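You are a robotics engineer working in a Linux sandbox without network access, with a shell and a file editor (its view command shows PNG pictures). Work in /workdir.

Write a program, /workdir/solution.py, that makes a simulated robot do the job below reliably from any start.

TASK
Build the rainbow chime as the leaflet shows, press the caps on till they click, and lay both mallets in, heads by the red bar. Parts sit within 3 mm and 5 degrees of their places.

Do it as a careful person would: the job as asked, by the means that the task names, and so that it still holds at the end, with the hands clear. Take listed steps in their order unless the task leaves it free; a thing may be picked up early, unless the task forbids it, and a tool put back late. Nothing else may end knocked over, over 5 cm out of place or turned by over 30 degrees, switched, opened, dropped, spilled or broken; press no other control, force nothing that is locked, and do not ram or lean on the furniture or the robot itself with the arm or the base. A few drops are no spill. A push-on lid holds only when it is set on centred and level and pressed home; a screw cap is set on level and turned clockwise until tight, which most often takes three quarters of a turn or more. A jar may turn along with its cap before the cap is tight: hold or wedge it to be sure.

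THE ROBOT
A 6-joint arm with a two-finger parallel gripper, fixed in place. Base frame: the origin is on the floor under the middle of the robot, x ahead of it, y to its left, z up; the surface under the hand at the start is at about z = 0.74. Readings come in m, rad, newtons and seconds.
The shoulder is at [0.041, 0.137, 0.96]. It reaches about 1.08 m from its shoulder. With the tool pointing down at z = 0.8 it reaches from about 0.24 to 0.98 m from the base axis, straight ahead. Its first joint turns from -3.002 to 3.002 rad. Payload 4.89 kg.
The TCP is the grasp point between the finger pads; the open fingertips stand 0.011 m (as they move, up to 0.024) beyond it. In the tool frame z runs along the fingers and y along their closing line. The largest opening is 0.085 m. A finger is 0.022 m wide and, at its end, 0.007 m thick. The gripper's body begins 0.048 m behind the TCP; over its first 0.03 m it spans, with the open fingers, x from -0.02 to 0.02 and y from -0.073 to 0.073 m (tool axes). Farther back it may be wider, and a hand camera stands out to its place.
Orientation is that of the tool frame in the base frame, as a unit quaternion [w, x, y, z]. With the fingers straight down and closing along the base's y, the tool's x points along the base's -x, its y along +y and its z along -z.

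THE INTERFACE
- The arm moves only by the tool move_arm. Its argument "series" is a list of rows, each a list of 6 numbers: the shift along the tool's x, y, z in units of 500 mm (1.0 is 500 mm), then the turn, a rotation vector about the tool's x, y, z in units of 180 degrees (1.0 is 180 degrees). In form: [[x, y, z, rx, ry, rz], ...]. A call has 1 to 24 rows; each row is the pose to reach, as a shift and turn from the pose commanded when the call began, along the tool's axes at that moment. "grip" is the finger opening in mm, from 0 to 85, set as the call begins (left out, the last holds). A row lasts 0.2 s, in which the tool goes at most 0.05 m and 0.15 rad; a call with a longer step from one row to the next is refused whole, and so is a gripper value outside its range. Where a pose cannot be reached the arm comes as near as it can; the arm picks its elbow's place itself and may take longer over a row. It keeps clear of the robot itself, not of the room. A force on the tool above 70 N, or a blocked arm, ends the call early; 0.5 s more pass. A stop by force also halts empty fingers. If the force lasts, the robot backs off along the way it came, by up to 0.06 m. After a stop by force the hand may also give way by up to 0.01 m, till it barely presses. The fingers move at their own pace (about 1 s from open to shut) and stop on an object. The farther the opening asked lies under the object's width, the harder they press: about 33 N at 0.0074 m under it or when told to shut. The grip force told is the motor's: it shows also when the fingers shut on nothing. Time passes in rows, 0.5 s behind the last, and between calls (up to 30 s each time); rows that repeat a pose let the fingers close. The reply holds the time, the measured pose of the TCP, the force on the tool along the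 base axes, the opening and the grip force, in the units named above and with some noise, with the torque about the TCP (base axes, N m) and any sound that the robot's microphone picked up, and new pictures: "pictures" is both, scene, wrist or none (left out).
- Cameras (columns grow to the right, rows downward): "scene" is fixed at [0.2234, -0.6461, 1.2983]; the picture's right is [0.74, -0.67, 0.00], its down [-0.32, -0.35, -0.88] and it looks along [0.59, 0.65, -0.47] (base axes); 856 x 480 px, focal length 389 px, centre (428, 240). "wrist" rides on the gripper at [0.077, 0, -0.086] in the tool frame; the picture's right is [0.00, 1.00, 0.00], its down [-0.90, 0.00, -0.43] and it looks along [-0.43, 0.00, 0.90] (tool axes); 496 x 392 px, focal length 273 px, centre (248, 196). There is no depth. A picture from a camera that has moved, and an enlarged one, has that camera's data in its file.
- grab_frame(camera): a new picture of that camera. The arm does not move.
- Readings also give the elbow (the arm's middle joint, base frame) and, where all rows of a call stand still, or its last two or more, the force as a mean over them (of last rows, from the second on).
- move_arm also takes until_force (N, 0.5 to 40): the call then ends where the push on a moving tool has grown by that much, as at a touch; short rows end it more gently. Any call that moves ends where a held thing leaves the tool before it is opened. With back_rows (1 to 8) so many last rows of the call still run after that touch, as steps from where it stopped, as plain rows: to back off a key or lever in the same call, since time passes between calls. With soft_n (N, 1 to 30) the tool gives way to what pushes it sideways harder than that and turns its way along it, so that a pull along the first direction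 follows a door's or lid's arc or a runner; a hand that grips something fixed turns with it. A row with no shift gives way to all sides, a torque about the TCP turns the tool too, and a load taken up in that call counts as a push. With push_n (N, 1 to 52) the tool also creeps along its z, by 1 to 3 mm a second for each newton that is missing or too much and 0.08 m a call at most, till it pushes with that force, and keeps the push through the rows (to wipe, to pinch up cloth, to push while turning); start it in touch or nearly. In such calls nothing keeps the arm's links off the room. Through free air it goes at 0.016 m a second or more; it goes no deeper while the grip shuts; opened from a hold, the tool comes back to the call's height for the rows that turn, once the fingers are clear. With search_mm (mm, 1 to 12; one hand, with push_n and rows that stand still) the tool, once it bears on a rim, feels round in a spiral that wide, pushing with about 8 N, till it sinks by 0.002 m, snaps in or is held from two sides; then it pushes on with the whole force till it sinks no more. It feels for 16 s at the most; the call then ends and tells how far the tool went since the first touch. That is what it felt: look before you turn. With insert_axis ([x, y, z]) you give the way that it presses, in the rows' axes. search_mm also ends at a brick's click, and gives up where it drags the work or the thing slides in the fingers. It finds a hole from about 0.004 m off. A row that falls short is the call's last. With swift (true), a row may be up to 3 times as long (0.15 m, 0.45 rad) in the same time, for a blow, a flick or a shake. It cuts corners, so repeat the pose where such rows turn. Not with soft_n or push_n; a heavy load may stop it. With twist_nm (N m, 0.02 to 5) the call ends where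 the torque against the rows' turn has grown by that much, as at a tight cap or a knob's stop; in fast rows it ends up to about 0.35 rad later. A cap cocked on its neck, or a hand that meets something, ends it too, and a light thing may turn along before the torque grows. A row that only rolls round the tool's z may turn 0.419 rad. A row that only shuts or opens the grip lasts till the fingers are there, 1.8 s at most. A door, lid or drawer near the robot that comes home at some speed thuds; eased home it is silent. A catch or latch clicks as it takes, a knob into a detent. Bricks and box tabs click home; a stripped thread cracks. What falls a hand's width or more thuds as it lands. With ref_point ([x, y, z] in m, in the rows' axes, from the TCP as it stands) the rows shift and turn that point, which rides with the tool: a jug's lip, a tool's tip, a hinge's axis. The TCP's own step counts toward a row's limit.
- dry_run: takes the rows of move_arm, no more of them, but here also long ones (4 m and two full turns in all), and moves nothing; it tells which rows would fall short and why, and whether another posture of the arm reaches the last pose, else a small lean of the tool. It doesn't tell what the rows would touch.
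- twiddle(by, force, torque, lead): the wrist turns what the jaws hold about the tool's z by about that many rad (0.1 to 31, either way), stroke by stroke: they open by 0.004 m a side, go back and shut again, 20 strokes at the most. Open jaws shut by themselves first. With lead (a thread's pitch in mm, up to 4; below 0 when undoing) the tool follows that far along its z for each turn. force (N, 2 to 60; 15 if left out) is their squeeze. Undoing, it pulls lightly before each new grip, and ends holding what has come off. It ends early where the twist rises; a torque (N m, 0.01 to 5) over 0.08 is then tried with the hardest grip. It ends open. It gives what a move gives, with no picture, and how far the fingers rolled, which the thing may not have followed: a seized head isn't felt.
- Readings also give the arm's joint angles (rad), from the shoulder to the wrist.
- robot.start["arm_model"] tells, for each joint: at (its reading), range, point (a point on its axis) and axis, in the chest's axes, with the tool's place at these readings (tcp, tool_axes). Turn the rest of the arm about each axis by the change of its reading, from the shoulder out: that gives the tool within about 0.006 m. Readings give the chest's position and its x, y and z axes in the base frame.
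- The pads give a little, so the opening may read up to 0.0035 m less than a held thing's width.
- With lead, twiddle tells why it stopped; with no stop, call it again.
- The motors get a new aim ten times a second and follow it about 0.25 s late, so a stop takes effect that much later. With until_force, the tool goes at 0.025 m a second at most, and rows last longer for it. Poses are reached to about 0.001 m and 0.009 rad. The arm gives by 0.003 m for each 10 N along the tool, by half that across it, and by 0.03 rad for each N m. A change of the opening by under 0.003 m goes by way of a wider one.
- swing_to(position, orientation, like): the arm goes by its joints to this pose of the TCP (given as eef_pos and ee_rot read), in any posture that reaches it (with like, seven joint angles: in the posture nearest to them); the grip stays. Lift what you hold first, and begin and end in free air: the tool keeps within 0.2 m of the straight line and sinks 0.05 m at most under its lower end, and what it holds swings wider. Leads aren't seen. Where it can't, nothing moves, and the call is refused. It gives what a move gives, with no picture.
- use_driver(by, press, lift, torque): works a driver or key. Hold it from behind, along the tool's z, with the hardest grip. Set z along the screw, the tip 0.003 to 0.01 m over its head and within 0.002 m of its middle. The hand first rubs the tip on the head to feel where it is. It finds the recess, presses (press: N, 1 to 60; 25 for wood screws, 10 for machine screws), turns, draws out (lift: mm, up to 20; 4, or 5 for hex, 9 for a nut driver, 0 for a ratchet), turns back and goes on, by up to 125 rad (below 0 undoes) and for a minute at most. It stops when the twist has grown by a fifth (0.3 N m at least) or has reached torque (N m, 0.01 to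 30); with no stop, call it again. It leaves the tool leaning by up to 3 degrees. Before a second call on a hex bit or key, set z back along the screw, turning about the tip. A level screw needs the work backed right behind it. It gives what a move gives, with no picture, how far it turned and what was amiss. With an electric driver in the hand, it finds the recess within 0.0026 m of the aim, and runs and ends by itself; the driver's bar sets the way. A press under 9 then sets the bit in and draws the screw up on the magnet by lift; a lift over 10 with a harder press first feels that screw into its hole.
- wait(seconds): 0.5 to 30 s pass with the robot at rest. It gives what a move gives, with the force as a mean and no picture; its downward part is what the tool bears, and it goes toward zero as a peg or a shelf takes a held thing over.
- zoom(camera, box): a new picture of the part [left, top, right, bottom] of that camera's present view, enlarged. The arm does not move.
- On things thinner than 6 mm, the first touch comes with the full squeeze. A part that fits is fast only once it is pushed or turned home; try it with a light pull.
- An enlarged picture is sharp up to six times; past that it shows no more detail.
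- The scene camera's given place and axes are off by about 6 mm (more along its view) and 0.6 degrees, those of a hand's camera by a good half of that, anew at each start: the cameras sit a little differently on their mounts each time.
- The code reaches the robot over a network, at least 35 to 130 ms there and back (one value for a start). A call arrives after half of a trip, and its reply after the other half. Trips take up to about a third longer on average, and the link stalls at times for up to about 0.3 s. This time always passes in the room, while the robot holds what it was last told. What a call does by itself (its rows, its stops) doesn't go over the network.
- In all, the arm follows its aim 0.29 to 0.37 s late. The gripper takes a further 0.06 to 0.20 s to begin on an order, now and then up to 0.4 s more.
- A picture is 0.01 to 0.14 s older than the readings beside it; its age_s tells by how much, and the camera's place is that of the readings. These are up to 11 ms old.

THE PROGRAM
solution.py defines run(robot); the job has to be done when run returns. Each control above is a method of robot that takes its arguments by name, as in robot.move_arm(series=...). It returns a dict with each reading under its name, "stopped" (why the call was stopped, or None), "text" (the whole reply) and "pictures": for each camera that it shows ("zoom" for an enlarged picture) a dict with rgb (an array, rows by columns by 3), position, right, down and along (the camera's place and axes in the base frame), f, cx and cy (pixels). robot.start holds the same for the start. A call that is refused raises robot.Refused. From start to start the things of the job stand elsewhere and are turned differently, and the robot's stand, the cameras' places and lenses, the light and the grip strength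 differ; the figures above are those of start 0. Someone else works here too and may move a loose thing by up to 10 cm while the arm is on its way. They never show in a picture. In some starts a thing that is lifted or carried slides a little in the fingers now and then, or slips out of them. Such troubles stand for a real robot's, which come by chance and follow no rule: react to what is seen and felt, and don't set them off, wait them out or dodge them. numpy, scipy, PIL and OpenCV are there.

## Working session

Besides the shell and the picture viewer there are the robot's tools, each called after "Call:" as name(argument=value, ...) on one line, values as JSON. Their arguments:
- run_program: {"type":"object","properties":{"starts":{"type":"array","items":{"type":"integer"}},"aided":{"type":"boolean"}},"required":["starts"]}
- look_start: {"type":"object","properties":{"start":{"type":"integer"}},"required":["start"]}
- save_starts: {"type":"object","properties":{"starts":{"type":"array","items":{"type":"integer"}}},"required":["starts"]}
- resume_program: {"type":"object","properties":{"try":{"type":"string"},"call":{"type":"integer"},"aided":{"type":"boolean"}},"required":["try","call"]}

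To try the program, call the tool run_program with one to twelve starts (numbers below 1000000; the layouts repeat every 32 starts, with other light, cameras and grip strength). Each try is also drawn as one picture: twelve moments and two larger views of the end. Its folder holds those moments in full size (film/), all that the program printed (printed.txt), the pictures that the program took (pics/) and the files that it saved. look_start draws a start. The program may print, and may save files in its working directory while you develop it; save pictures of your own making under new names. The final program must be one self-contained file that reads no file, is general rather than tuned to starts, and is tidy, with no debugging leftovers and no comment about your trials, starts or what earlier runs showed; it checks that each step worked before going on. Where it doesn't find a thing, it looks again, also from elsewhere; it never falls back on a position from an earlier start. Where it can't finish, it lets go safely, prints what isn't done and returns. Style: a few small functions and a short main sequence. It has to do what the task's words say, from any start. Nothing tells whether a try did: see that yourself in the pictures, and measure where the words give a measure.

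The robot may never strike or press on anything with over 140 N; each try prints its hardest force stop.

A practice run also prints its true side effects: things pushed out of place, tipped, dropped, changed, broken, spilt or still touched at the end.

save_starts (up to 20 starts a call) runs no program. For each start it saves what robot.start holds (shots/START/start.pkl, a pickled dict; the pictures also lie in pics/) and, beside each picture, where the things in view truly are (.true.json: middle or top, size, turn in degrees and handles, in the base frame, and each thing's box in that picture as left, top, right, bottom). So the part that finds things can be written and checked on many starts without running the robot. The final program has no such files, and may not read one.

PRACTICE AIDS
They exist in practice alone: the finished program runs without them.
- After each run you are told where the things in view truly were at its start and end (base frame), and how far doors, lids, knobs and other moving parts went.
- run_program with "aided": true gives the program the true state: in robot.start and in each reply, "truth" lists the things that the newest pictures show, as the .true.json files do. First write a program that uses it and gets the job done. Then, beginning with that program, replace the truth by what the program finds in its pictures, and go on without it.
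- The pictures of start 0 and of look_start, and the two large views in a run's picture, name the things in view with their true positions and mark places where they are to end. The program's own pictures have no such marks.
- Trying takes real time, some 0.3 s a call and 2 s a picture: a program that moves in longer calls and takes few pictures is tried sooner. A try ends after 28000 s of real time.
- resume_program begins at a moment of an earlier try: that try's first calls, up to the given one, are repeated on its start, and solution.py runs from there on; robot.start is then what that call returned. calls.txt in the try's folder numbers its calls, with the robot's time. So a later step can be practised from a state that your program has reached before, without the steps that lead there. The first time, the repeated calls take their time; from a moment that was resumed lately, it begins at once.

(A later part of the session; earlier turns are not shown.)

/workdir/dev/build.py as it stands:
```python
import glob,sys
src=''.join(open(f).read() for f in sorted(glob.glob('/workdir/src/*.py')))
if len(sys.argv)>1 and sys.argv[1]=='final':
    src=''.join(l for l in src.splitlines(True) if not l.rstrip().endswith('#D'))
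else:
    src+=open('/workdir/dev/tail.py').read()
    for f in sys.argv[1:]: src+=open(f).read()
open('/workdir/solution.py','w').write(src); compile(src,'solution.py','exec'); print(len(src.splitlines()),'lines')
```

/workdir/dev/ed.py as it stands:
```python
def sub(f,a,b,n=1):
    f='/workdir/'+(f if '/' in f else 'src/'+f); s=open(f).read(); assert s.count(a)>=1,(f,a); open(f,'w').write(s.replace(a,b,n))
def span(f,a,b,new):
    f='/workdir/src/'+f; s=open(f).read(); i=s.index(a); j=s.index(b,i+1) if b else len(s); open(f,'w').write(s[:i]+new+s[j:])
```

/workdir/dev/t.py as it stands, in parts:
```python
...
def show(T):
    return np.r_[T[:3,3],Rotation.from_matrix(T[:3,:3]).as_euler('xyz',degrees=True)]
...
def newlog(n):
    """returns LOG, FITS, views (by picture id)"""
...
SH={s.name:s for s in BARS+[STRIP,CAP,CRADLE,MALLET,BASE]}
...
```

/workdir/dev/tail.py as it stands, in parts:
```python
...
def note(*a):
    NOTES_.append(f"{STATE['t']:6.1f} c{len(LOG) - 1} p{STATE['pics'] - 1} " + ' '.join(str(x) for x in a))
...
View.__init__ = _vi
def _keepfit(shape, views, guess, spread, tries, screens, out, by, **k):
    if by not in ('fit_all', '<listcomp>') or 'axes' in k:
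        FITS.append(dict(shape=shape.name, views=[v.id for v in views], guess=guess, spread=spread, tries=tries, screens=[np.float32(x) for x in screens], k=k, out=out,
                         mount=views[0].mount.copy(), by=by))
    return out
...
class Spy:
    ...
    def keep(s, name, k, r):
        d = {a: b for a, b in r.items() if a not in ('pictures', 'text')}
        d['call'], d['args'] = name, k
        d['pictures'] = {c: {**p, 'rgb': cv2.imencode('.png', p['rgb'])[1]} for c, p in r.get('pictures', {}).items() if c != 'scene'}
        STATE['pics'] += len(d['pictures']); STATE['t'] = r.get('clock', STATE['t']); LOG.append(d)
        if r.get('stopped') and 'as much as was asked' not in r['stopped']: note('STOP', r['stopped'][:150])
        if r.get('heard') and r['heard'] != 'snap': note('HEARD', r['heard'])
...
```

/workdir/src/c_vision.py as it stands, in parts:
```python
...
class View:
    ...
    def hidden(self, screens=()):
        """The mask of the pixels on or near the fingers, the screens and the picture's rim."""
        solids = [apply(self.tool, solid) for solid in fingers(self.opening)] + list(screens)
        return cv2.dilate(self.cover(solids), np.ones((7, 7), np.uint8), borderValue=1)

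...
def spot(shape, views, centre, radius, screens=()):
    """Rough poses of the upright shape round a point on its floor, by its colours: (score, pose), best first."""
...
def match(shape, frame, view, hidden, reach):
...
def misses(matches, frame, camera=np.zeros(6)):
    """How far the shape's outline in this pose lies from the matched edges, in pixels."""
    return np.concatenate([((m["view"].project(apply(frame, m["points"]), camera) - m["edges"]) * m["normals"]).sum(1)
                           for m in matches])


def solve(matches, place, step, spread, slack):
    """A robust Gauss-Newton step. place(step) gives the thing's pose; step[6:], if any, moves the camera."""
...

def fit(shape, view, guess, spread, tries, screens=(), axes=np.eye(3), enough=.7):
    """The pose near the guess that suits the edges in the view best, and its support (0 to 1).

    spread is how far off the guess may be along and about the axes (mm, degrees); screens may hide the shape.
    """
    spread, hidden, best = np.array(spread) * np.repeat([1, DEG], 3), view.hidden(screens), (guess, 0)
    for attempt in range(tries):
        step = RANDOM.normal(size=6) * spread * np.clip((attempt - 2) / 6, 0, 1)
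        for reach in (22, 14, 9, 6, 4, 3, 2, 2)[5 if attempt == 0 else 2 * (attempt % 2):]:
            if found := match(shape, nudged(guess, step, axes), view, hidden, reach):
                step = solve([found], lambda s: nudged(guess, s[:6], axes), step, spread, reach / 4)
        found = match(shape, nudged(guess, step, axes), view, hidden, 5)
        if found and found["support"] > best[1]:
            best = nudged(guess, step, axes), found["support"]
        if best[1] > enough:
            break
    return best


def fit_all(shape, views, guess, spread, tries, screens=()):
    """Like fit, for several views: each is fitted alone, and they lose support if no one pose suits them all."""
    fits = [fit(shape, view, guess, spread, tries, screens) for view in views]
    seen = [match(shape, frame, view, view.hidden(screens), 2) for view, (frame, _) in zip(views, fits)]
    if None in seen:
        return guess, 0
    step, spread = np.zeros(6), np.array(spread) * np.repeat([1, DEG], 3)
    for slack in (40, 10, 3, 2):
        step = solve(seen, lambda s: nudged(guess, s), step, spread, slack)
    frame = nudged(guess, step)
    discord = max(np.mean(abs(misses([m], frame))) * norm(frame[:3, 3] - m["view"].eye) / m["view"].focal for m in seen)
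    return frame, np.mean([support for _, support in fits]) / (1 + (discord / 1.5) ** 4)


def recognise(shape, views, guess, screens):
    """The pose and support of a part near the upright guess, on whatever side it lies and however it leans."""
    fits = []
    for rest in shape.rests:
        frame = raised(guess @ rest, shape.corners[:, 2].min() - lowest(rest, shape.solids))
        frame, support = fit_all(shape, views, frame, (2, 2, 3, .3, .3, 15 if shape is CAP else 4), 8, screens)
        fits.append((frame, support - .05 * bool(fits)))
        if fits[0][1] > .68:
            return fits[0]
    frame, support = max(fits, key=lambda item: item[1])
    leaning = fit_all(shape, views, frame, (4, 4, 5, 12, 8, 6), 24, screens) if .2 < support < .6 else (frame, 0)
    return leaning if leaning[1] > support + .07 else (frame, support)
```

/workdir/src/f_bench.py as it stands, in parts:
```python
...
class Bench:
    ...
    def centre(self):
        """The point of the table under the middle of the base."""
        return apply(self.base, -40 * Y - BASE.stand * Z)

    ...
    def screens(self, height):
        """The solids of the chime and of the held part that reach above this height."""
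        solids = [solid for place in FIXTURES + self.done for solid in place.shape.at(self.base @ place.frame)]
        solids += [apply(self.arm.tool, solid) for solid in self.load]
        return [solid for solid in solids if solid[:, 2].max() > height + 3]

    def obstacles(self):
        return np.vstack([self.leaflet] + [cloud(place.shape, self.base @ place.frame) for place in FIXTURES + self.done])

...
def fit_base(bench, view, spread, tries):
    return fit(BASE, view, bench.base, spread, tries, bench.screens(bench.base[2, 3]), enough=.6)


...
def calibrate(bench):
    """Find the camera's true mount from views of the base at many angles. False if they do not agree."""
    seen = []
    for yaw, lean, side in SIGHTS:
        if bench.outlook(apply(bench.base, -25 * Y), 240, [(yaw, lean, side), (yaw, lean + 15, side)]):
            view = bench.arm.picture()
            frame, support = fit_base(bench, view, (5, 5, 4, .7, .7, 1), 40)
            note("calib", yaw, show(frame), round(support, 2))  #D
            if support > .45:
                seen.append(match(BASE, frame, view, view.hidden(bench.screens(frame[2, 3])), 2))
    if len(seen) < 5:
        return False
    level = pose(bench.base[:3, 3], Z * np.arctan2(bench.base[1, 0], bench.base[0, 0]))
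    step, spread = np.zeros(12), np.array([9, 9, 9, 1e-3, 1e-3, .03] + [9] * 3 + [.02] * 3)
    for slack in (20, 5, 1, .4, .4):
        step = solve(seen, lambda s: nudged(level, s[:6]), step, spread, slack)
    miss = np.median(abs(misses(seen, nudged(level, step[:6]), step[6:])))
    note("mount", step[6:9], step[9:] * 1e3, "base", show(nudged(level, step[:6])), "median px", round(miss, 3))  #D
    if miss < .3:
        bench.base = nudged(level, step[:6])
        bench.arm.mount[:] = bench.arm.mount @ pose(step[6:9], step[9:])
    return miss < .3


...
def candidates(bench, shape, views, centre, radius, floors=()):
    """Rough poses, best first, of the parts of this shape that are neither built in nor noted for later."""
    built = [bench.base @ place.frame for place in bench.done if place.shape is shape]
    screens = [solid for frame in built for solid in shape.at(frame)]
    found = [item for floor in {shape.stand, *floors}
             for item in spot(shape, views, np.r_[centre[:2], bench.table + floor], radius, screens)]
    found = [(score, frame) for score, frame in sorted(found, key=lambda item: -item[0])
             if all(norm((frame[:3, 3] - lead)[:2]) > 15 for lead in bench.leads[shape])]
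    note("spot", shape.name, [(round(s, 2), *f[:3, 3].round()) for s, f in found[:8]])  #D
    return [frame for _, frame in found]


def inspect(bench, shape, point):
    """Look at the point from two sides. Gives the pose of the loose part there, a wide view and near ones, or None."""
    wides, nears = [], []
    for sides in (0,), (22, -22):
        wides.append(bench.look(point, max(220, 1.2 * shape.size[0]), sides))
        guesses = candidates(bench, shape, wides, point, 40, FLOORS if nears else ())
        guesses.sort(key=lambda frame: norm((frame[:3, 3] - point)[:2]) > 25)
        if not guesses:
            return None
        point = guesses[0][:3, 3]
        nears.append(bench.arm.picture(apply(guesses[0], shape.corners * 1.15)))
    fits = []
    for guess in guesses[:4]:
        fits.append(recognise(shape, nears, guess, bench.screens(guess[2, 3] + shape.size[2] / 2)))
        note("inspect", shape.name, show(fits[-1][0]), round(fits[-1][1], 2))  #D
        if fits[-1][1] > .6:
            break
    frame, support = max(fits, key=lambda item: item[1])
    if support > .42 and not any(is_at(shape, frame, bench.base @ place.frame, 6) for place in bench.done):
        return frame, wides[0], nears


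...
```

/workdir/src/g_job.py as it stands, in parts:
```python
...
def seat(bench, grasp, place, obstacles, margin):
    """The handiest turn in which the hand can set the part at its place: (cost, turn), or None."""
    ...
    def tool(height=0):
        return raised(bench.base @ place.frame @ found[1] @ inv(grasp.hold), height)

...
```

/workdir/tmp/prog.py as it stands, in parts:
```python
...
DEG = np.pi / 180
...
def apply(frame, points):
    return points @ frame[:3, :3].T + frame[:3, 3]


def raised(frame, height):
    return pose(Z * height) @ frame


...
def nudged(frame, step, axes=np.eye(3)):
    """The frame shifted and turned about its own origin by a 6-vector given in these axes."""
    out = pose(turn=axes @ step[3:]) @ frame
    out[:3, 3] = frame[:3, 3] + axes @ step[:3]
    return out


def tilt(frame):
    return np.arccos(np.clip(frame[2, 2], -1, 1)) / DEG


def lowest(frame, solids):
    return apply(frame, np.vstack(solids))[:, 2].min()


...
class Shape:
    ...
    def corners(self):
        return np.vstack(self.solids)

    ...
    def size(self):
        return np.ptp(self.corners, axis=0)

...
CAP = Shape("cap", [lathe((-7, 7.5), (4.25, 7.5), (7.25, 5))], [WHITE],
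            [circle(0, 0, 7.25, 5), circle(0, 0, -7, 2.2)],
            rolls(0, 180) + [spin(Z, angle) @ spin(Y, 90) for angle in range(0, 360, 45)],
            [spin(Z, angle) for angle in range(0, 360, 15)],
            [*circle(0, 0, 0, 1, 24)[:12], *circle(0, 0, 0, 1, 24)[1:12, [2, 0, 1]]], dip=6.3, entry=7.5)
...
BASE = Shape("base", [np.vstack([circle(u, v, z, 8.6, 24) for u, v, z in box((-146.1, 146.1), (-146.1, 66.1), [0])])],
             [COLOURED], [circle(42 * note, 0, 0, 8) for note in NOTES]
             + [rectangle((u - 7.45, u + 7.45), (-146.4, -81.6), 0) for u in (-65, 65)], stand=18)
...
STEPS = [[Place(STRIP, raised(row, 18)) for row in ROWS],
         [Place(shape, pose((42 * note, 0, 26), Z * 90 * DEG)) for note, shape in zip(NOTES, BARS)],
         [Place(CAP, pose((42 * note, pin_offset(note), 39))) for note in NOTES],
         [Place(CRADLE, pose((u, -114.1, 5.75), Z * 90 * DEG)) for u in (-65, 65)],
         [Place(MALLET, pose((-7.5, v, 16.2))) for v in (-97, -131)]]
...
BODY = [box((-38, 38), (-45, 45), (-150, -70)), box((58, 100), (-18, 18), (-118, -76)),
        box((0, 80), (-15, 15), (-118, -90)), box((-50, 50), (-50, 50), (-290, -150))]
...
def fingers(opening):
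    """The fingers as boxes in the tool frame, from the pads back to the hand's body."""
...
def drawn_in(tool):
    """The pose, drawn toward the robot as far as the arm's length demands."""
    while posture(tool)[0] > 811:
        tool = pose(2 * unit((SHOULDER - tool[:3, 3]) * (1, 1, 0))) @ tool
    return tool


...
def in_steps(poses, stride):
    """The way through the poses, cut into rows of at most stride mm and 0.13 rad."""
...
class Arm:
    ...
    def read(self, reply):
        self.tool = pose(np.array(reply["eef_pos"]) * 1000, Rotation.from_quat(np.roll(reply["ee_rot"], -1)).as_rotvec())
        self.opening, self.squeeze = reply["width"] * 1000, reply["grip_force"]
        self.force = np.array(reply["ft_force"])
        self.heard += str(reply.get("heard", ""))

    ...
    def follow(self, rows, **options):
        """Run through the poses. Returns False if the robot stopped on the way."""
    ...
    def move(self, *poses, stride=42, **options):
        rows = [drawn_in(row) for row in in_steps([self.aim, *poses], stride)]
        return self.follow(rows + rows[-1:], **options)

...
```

View /workdir/tmp/m.png

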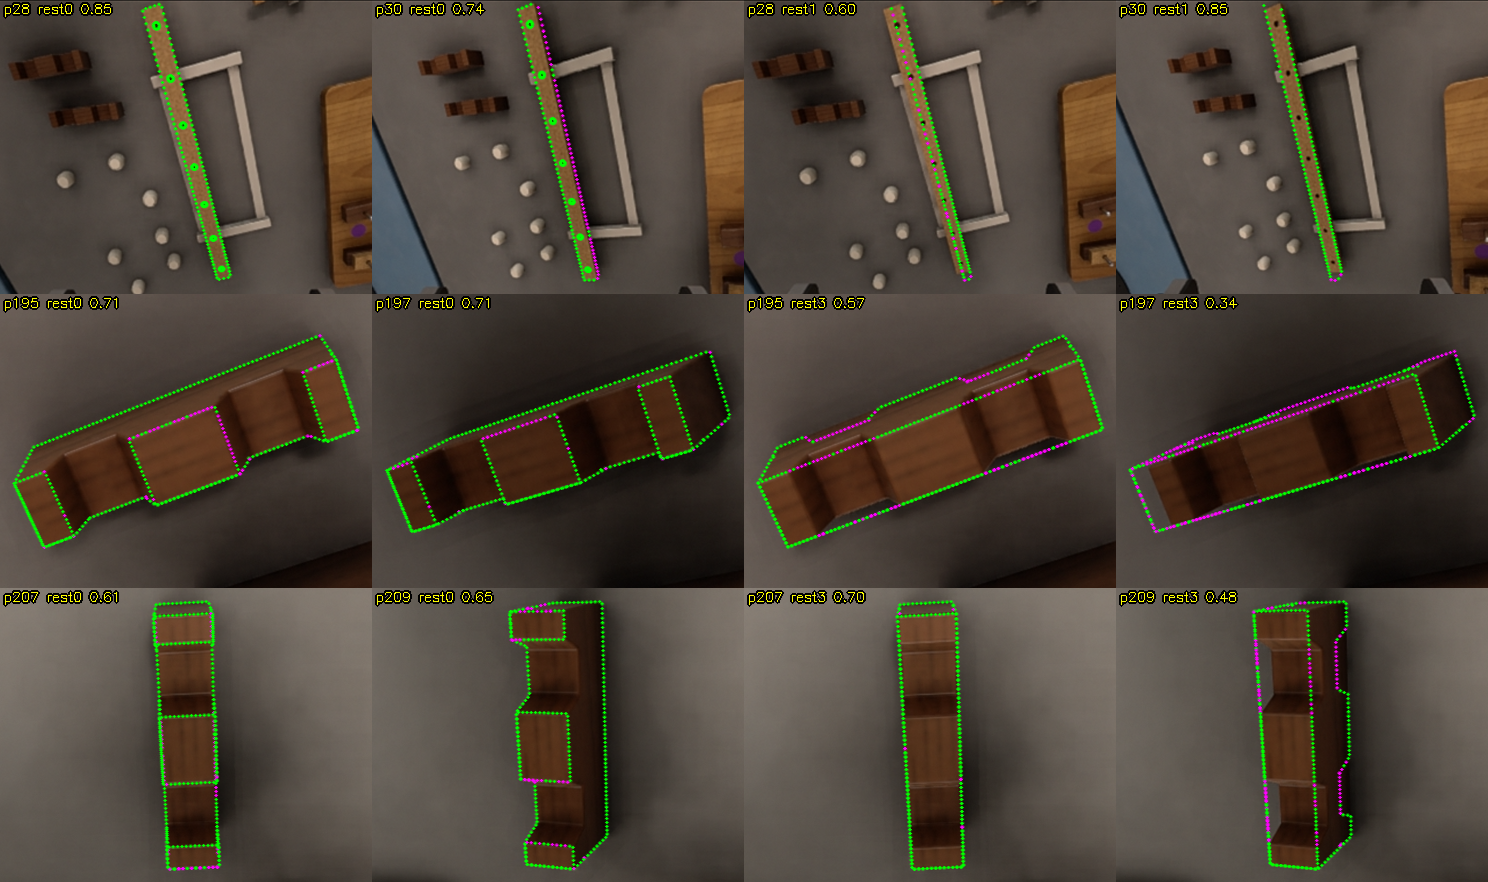

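```bash
cd /workdir/dev && python - <<'E'
from ed import *
span('c_vision.py','def fit_all(',None,'''def fit_all(shape, views, guess, spread, tries, screens=()):
    """Like fit, for several views: each is fitted alone, and they lose support if no one pose suits them all."""
    fits = [fit(shape, view, guess, spread, tries, screens) for view in views]
    lead = best_of(fits)
    fits = [best_of([own, fit(shape, view, lead[0], spread, tries, screens)]) if own[1] < lead[1] - .1 else own
            for view, own in zip(views, fits)]
    seen = [match(shape, frame, view, view.hidden(screens), 2) for view, (frame, _) in zip(views, fits)]
    if None in seen:
        return guess, 0
    step, spread = np.zeros(6), np.array(spread) * np.repeat([1, DEG], 3)
    for slack in (40, 10, 3, 2):
        step = solve(seen, lambda s: nudged(lead[0], s), step, spread, slack)
    frame = nudged(lead[0], step)
    discord = max(np.mean(abs(misses([m], frame) - misses([m], own))) * norm(own[:3, 3] - m["view"].eye) / m["view"].focal
                  for m, (own, _) in zip(seen, fits))
    return frame, np.mean([support for _, support in fits]) / (1 + (discord / 1.5) ** 4)


def recognise(shape, views, guesses, screens):
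    """The pose and support of a part near one of the upright guesses, on whatever side it lies and however it leans."""
    def attempt(frame, spread, tries):
        return fit_all(shape, views, frame, spread, tries, screens(frame[2, 3] + shape.size[2] / 2))

    fits = []
    for rest, guess in itertools.product(shape.rests, guesses):
        frame = raised(guess @ rest, shape.corners[:, 2].min() - lowest(rest, shape.solids))
        frame, support = attempt(frame, (2, 2, 3, .3, .3, 15 if shape is CAP else 4), 8)
        fits.append((frame, support - .1 * (tilt(rest) > 45)))
        if fits[-1][1] > .68:
            return fits[-1]
    frame, support = best_of(fits)
    if .15 < support < .58:
        leaning, better = attempt(frame, (4, 4, 5, 12, 8, 6), 24)
        fits.append((leaning, better - .05 - .1 * (tilt(leaning) > 45)))
    return best_of(fits)
''')
sub('c_vision.py','def fit(shape, view,','''def best_of(fits):
    return max(fits, key=lambda item: item[1])


def fit(shape, view,''')
for f in ('f_bench.py','g_job.py'):
    s=open('../src/'+f).read().replace('max(fits, key=lambda item: item[1])','best_of(fits)'); open('../src/'+f,'w').write(s)
span('f_bench.py','''    fits = []
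    for guess in guesses[:4]''','    if support > .42','''    frame, support = recognise(shape, nears, guesses[:3], bench.screens)
    note("inspect", shape.name, show(frame), round(support, 2))  #D
''')
sub('f_bench.py','''    found = [item for floor in {shape.stand, *floors}
             for item in spot(shape, views, np.r_[centre[:2], bench.table + floor], radius, screens)]''','''    found = [(score + .1 * (floor == shape.stand), frame) for floor in {shape.stand, *floors}
             for score, frame in spot(shape, views, np.r_[centre[:2], bench.table + floor], radius, screens)]''')
E
cat > v3.py <<'E'
from t import *
for run in sys.argv[1:]:
    L,F,V=newlog(run); seen=set()
    for f in F:
        if f['by'] in('recognise','attempt') and tuple(f['views']) not in seen and 'bar' not in f['shape'] and f['shape']!='cap':
            seen.add(tuple(f['views'])); sh=SH[f['shape']]; vs=[V(i,f['mount']) for i in f['views']]
            t0=time.time(); fr,s=recognise(sh,vs,[f['guess']],lambda h:f['screens']); t0=time.time()-t0
            alt=[fit_all(sh,vs,raised(f['guess']@r,sh.corners[:,2].min()-lowest(r,sh.solids)),(2,2,3,.3,.3,15 if sh is CAP else 4),8)[1] for r in sh.rests[1:4]]
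            print(f['views'][-1],sh.name[:6],show(fr)[2:5].round(1),round(s,2),np.round(alt,2),round(t0,1),end=' | ')
    print()
E
python v3.py 010_start8 010_start10 010_start11 | sed 's/  */ /g'
cat > hook_drop.py <<'E'


# ---- development only: let chosen parts fall during the carry, to practise picking them up again
DROPS = None
_put, _fill = put, fill
def put(bench, grasp, place):
    global DROPS
    arm = bench.arm
    if DROPS is None:
        R = np.random.default_rng(int(abs(bench.base[:3, 3].sum()) * 1000))
        DROPS = {'R': R, 'left': [step[i] for step, n in zip(STEPS, COUNTS) for i in R.permutation(len(step))[:n]]}
    if place not in DROPS['left']:
        return _put(bench, grasp, place)
    DROPS['left'].remove(place)
    found = seat(bench, grasp, place, bench.obstacles(), -1)
    hand = fingers(arm.opening) + BODY + bench.load
    ends = [drawn_in(raised(e, max(bench.table + 78 - lowest(e, hand), 0))) for e in (arm.aim, bench.base @ place.frame @ found[1] @ inv(grasp.hold))]
    arm.move(ends[0])
    rows = [drawn_in(r) for r in in_steps(ends, 42)]
    k = int(DROPS['R'].uniform(.1, 1) * len(rows))
    if k: arm.follow(rows[:k])
    arm.follow((rows[k:] + rows[-1:] * 2)[:2], grip=float(min(grasp.width + 25, 85)))
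    note('DROP', place.shape.name, k, 'of', len(rows), 'over', apply(inv(bench.base), arm.tool[:3, 3]).round())
    return False
def fill(bench, place, first):
    try: _fill(bench, place, first)
    except Unfinished as e:
        note('FAILED', e)
        raise
COUNTS = (1, 2, 2, 1, 1)
E
python build.py hook_drop.py
```

```text
22 cork s [753.5 -0.1 -0.2] 0.78 [0.69 0.49] 0.1 | 30 cork s [754.1 -0.1 -0.1] 0.79 [0.72 0.54] 0.1 | 197 cradle [753.7 0.5 -0.5] 0.71 [0. 0.04 0.55] 0.6 | 205 cradle [753.5 0.1 -0.3] 0.72 [0. 0.02 0.54] 0.4 | 225 mallet [763.6 -0. 0.2] 0.82 [] 0.0 | 233 mallet [763.5 -0. 0.1] 0.85 [] 0.0 | 
22 cork s [752.7 -0.1 -0.3] 0.76 [0.71 0.48] 0.4 | 30 cork s [753.7 -0.3 -0.2] 0.8 [0.73 0.61] 0.1 | 212 cradle [753.7 0.1 -0.8] 0.69 [0.25 0.06 0.61] 0.4 | 221 cradle [752.5 0.4 -0.4] 0.7 [0.1 0.1 0.63] 0.3 | 227 cradle [753.5 -0.6 -0.5] 0.66 [0.25 0.15 0.56] 2.6 | 247 mallet [763.6 -0. -0. ] 0.8 [] 0.0 | 255 mallet [763.8 0.1 0.3] 0.84 [] 0.0 | 
22 cork s [753.1 0.1 -0.2] 0.78 [0.66 0.5 ] 0.7 | 30 cork s [753.7 -0. -0.2] 0.78 [0.68 0.52] 0.6 | 209 cradle [752.6 -0.1 0.4] 0.63 [0.2 0.02 0.59] 2.2 | 217 cradle [752.8 -0. 0.1] 0.69 [0. 0.02 0.51] 0.3 | 238 mallet [762.9 -0. 0.1] 0.8 [] 0.0 | 247 mallet [763.7 0. 0.1] 0.83 [] 0.0 | 
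1233 lines
```

Call:
run_program(starts=[32,33,34,35], aided=true)

```text
start 32: the program ran to its end; ended at 48 s after 36 calls; force stops 0; side effects: none; picture: runs/011_start32/film.png
truly, at the start (base frame, m): chime base middle [0.759, 0.169, 0.769], turned -98.0 degrees; cork strip middle [0.721, -0.058, 0.754], turned -5.0 degrees; cork strip middle [0.717, -0.105, 0.754], turned -5.0 degrees; red chime bar middle [0.803, 0.462, 0.754], turned -87.0 degrees; orange chime bar middle [0.653, 0.455, 0.754], turned -87.0 degrees; yellow chime bar middle [0.903, 0.467, 0.754], turned -87.0 degrees; green chime bar middle [0.703, 0.458, 0.754], turned -87.0 degrees; teal chime bar middle [0.604, 0.453, 0.754], turned -87.0 degrees; blue chime bar middle [0.853, 0.465, 0.754], turned -87.0 degrees; purple chime bar middle [0.753, 0.46, 0.754], turned -87.0 degrees; mallet cradle middle [0.63, -0.289, 0.754], turned 133.0 degrees; mallet cradle middle [0.924, -0.261, 0.754], turned -45.0 degrees; chime mallet middle [0.538, 0.16, 0.764], turned -95.0 degrees; chime mallet middle [0.574, 0.157, 0.764], turned -95.0 degrees; pin cap middle [0.883, -0.149, 0.747], turned 121.0 degrees; pin cap middle [0.817, -0.16, 0.747], turned -2.0 degrees
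truly, at the end (base frame, m): chime base middle [0.759, 0.169, 0.769], turned -98.0 degrees; cork strip middle [0.721, -0.058, 0.754], turned -5.0 degrees; cork strip middle [0.717, -0.105, 0.754], turned -5.0 degrees; red chime bar middle [0.803, 0.462, 0.754], turned -87.0 degrees; orange chime bar middle [0.653, 0.455, 0.754], turned -87.0 degrees; yellow chime bar middle [0.903, 0.467, 0.754], turned -87.0 degrees; green chime bar middle [0.703, 0.458, 0.754], turned -87.0 degrees; teal chime bar middle [0.604, 0.453, 0.754], turned -87.0 degrees; blue chime bar middle [0.853, 0.465, 0.754], turned -87.0 degrees; purple chime bar middle [0.753, 0.46, 0.754], turned -87.0 degrees; mallet cradle middle [0.63, -0.289, 0.754], turned 133.0 degrees; mallet cradle middle [0.924, -0.261, 0.754], turned -45.0 degrees; chime mallet middle [0.538, 0.16, 0.764], turned -95.0 degrees; chime mallet middle [0.574, 0.157, 0.764], turned -95.0 degrees; mallet rest middle [0.555, 0.151, 0.754], turned -95.0 degrees; strip rest middle [0.719, -0.081, 0.745], turned -95.0 degrees
 line 823, in calibrate
    step = solve(seen, lambda s: nudged(level, s[:6]), step, spread, slack)
  File "solution.py", line 394, in solve
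    miss, *near = [misses(matches, place(probe), probe[6:] if len(step) > 6 else np.zeros(6)) for probe in probes]
                   ~~~~~~^^^^^^^^^^^^^^^^^^^^^^^^^^^^^^^^^^^^^^^^^^^^^^^^^^^^^^^^^^^^^^^^^^^^
  File "solution.py", line 387, in misses
    return np.concatenate([((m["view"].project(apply(frame, m["points"]), camera) - m["edges"]) * m["normals"]).sum(1)
                             ~^^^^^^^^
TypeError: 'NoneType' object is not subscriptable

troubles 0 calls 37

start 33: the program ran to its end; ended at 360 s after 258 calls; force stops 0; side effects: none; picture: runs/011_start33/film.png
truly, at the start (base frame, m): chime base middle [0.766, 0.028, 0.769], turned -86.0 degrees; cork strip middle [0.723, -0.177, 0.754], turned 1.0 degrees; cork strip middle [0.724, -0.224, 0.754], turned 1.0 degrees; red chime bar middle [0.764, 0.315, 0.754], turned -104.0 degrees; orange chime bar middle [0.619, 0.351, 0.754], turned -104.0 degrees; yellow chime bar middle [0.861, 0.291, 0.754], turned -104.0 degrees; green chime bar middle [0.667, 0.339, 0.754], turned -104.0 degrees; teal chime bar middle [0.57, 0.363, 0.754], turned -104.0 degrees; blue chime bar middle [0.813, 0.303, 0.754], turned -104.0 degrees; purple chime bar middle [0.716, 0.327, 0.754], turned -104.0 degrees; mallet cradle middle [0.859, -0.352, 0.754], turned 50.0 degrees; mallet cradle middle [0.746, -0.461, 0.754], turned 47.0 degrees; chime mallet middle [0.564, -0.003, 0.764], turned -86.0 degrees; chime mallet middle [0.601, 0.0, 0.764], turned -86.0 degrees; pin cap middle [0.86, -0.288, 0.747], turned 79.0 degrees; pin cap middle [0.854, -0.416, 0.747], turned -147.0 degrees
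truly, at the end (base frame, m): chime base middle [0.766, 0.027, 0.769], turned -86.0 degrees; cork strip middle [0.839, 0.031, 0.776], turned -89.0 degrees; cork strip middle [0.773, 0.028, 0.776], turned -84.0 degrees; red chime bar middle [0.798, 0.156, 0.784], turned -177.0 degrees; orange chime bar middle [0.734, 0.197, 0.744], turned -177.0 degrees; yellow chime bar middle [0.861, 0.291, 0.754], turned -104.0 degrees; green chime bar middle [0.667, 0.339, 0.754], turned -104.0 degrees; teal chime bar middle [0.57, 0.363, 0.754], turned -104.0 degrees; blue chime bar middle [0.813, 0.303, 0.754], turned -104.0 degrees; purple chime bar middle [0.716, 0.327, 0.754], turned -104.0 degrees; mallet cradle middle [0.859, -0.352, 0.754], turned 50.0 degrees; mallet cradle middle [0.746, -0.461, 0.754], turned 47.0 degrees; chime mallet middle [0.564, -0.003, 0.764], turned -86.0 degrees; chime mallet middle [0.601, 0.0, 0.764], turned -86.0 degrees; pin cap middle [0.86, -0.288, 0.747], turned 79.0 degrees; pin cap middle [0.854, -0.416, 0.747], turned -147.0 degrees
Stopped: the orange bar would not go in. Not built in: orange bar, yellow bar, green bar, teal bar, blue bar, purple bar, cap, cap, cap, cap, cap, cap, cap, cradle, cradle, mallet, mallet.
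troubles 2 calls 259

start 34: the program ran to its end; ended at 1260 s after 903 calls; force stops 0; side effects: none; picture: runs/011_start34/film.png
truly, at the start (base frame, m): chime base middle [0.769, 0.124, 0.769], turned 88.0 degrees; cork strip middle [0.739, -0.109, 0.754], turned 12.0 degrees; cork strip middle [0.749, -0.155, 0.754], turned 12.0 degrees; red chime bar middle [0.802, 0.398, 0.754], turned -82.0 degrees; orange chime bar middle [0.654, 0.377, 0.754], turned -82.0 degrees; yellow chime bar middle [0.901, 0.412, 0.754], turned -82.0 degrees; green chime bar middle [0.703, 0.384, 0.754], turned -82.0 degrees; teal chime bar middle [0.604, 0.37, 0.754], turned -82.0 degrees; blue chime bar middle [0.852, 0.405, 0.754], turned -82.0 degrees; purple chime bar middle [0.753, 0.391, 0.754], turned -82.0 degrees; mallet cradle middle [0.573, -0.274, 0.754], turned 39.0 degrees; mallet cradle middle [0.806, -0.347, 0.754], turned 22.0 degrees; chime mallet middle [0.58, 0.135, 0.764], turned -89.0 degrees; chime mallet middle [0.616, 0.136, 0.764], turned -89.0 degrees; pin cap middle [0.951, -0.249, 0.747], turned 132.0 degrees; pin cap middle [1.001, -0.279, 0.747], turned 166.0 degrees
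truly, at the end (base frame, m): chime base middle [0.768, 0.124, 0.769], turned 88.0 degrees; cork strip middle [0.694, 0.126, 0.776], turned 86.0 degrees; cork strip middle [0.762, 0.124, 0.776], turned -89.0 degrees; red chime bar middle [0.724, -0.001, 0.784], turned 178.0 degrees; orange chime bar middle [0.725, 0.041, 0.784], turned 178.0 degrees; yellow chime bar middle [0.726, 0.083, 0.784], turned 178.0 degrees; green chime bar middle [0.729, 0.125, 0.784], turned 177.0 degrees; teal chime bar middle [0.73, 0.167, 0.784], turned 178.0 degrees; blue chime bar middle [0.73, 0.21, 0.784], turned 178.0 degrees; purple chime bar middle [0.732, 0.251, 0.784], turned 178.0 degrees; mallet cradle middle [0.84, 0.057, 0.764], turned -92.0 degrees; mallet cradle middle [0.844, 0.187, 0.764], turned 88.0 degrees; chime mallet middle [0.826, 0.114, 0.774], turned 88.0 degrees; chime mallet middle [0.859, 0.113, 0.774], turned 88.0 degrees; pin cap middle [0.701, 0.21, 0.797], turned 177.0 degrees; pin cap middle [0.704, 0.252, 0.797], turned -153.0 degrees
troubles 9 calls 904

start 35: the program ran to its end; ended at 1442 s after 888 calls; force stops 0; side effects: none; picture: runs/011_start35/film.png
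truly, at the start (base frame, m): chime base middle [0.725, 0.091, 0.769], turned -89.0 degrees; cork strip middle [0.684, -0.113, 0.754], turned 1.0 degrees; cork strip middle [0.685, -0.16, 0.754], turned 1.0 degrees; red chime bar middle [0.775, 0.4, 0.754], turned -97.0 degrees; orange chime bar middle [0.626, 0.418, 0.754], turned -97.0 degrees; yellow chime bar middle [0.874, 0.389, 0.754], turned -97.0 degrees; green chime bar middle [0.676, 0.412, 0.754], turned -97.0 degrees; teal chime bar middle [0.576, 0.423, 0.754], turned -97.0 degrees; blue chime bar middle [0.825, 0.395, 0.754], turned -97.0 degrees; purple chime bar middle [0.725, 0.406, 0.754], turned -97.0 degrees; mallet cradle middle [0.514, -0.178, 0.754], turned -175.0 degrees; mallet cradle middle [0.637, -0.279, 0.754], turned -121.0 degrees; chime mallet middle [0.496, 0.104, 0.764], turned -98.0 degrees; chime mallet middle [0.532, 0.099, 0.764], turned -98.0 degrees; pin cap middle [0.871, -0.076, 0.747], turned 119.0 degrees; pin cap middle [0.874, -0.188, 0.747], turned 67.0 degrees
truly, at the end (base frame, m): chime base middle [0.725, 0.091, 0.769], turned -89.0 degrees; cork strip middle [0.799, 0.093, 0.776], turned -91.0 degrees; cork strip middle [0.731, 0.091, 0.776], turned -86.0 degrees; red chime bar middle [0.762, 0.218, 0.784], turned -179.0 degrees; orange chime bar middle [0.763, 0.176, 0.784], turned -179.0 degrees; yellow chime bar middle [0.765, 0.134, 0.784], turned -179.0 degrees; green chime bar middle [0.766, 0.092, 0.784], turned -179.0 degrees; teal chime bar middle [0.766, 0.05, 0.784], turned -179.0 degrees; blue chime bar middle [0.767, 0.009, 0.784], turned -179.0 degrees; purple chime bar middle [0.769, -0.034, 0.784], turned -179.0 degrees; mallet cradle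 middle [0.514, -0.178, 0.754], turned -175.0 degrees; mallet cradle middle [0.637, -0.279, 0.754], turned -121.0 degrees; chime mallet middle [0.496, 0.104, 0.764], turned -98.0 degrees; chime mallet middle [0.532, 0.099, 0.764], turned -98.0 degrees; pin cap middle [0.802, 0.219, 0.797], turned 26.0 degrees; bar rest middle [0.725, 0.406, 0.745], turned -7.0 degrees
Stopped: no loose cap was found. Not built in: cap, cradle, cradle, mallet, mallet.
troubles 4 calls 889
```

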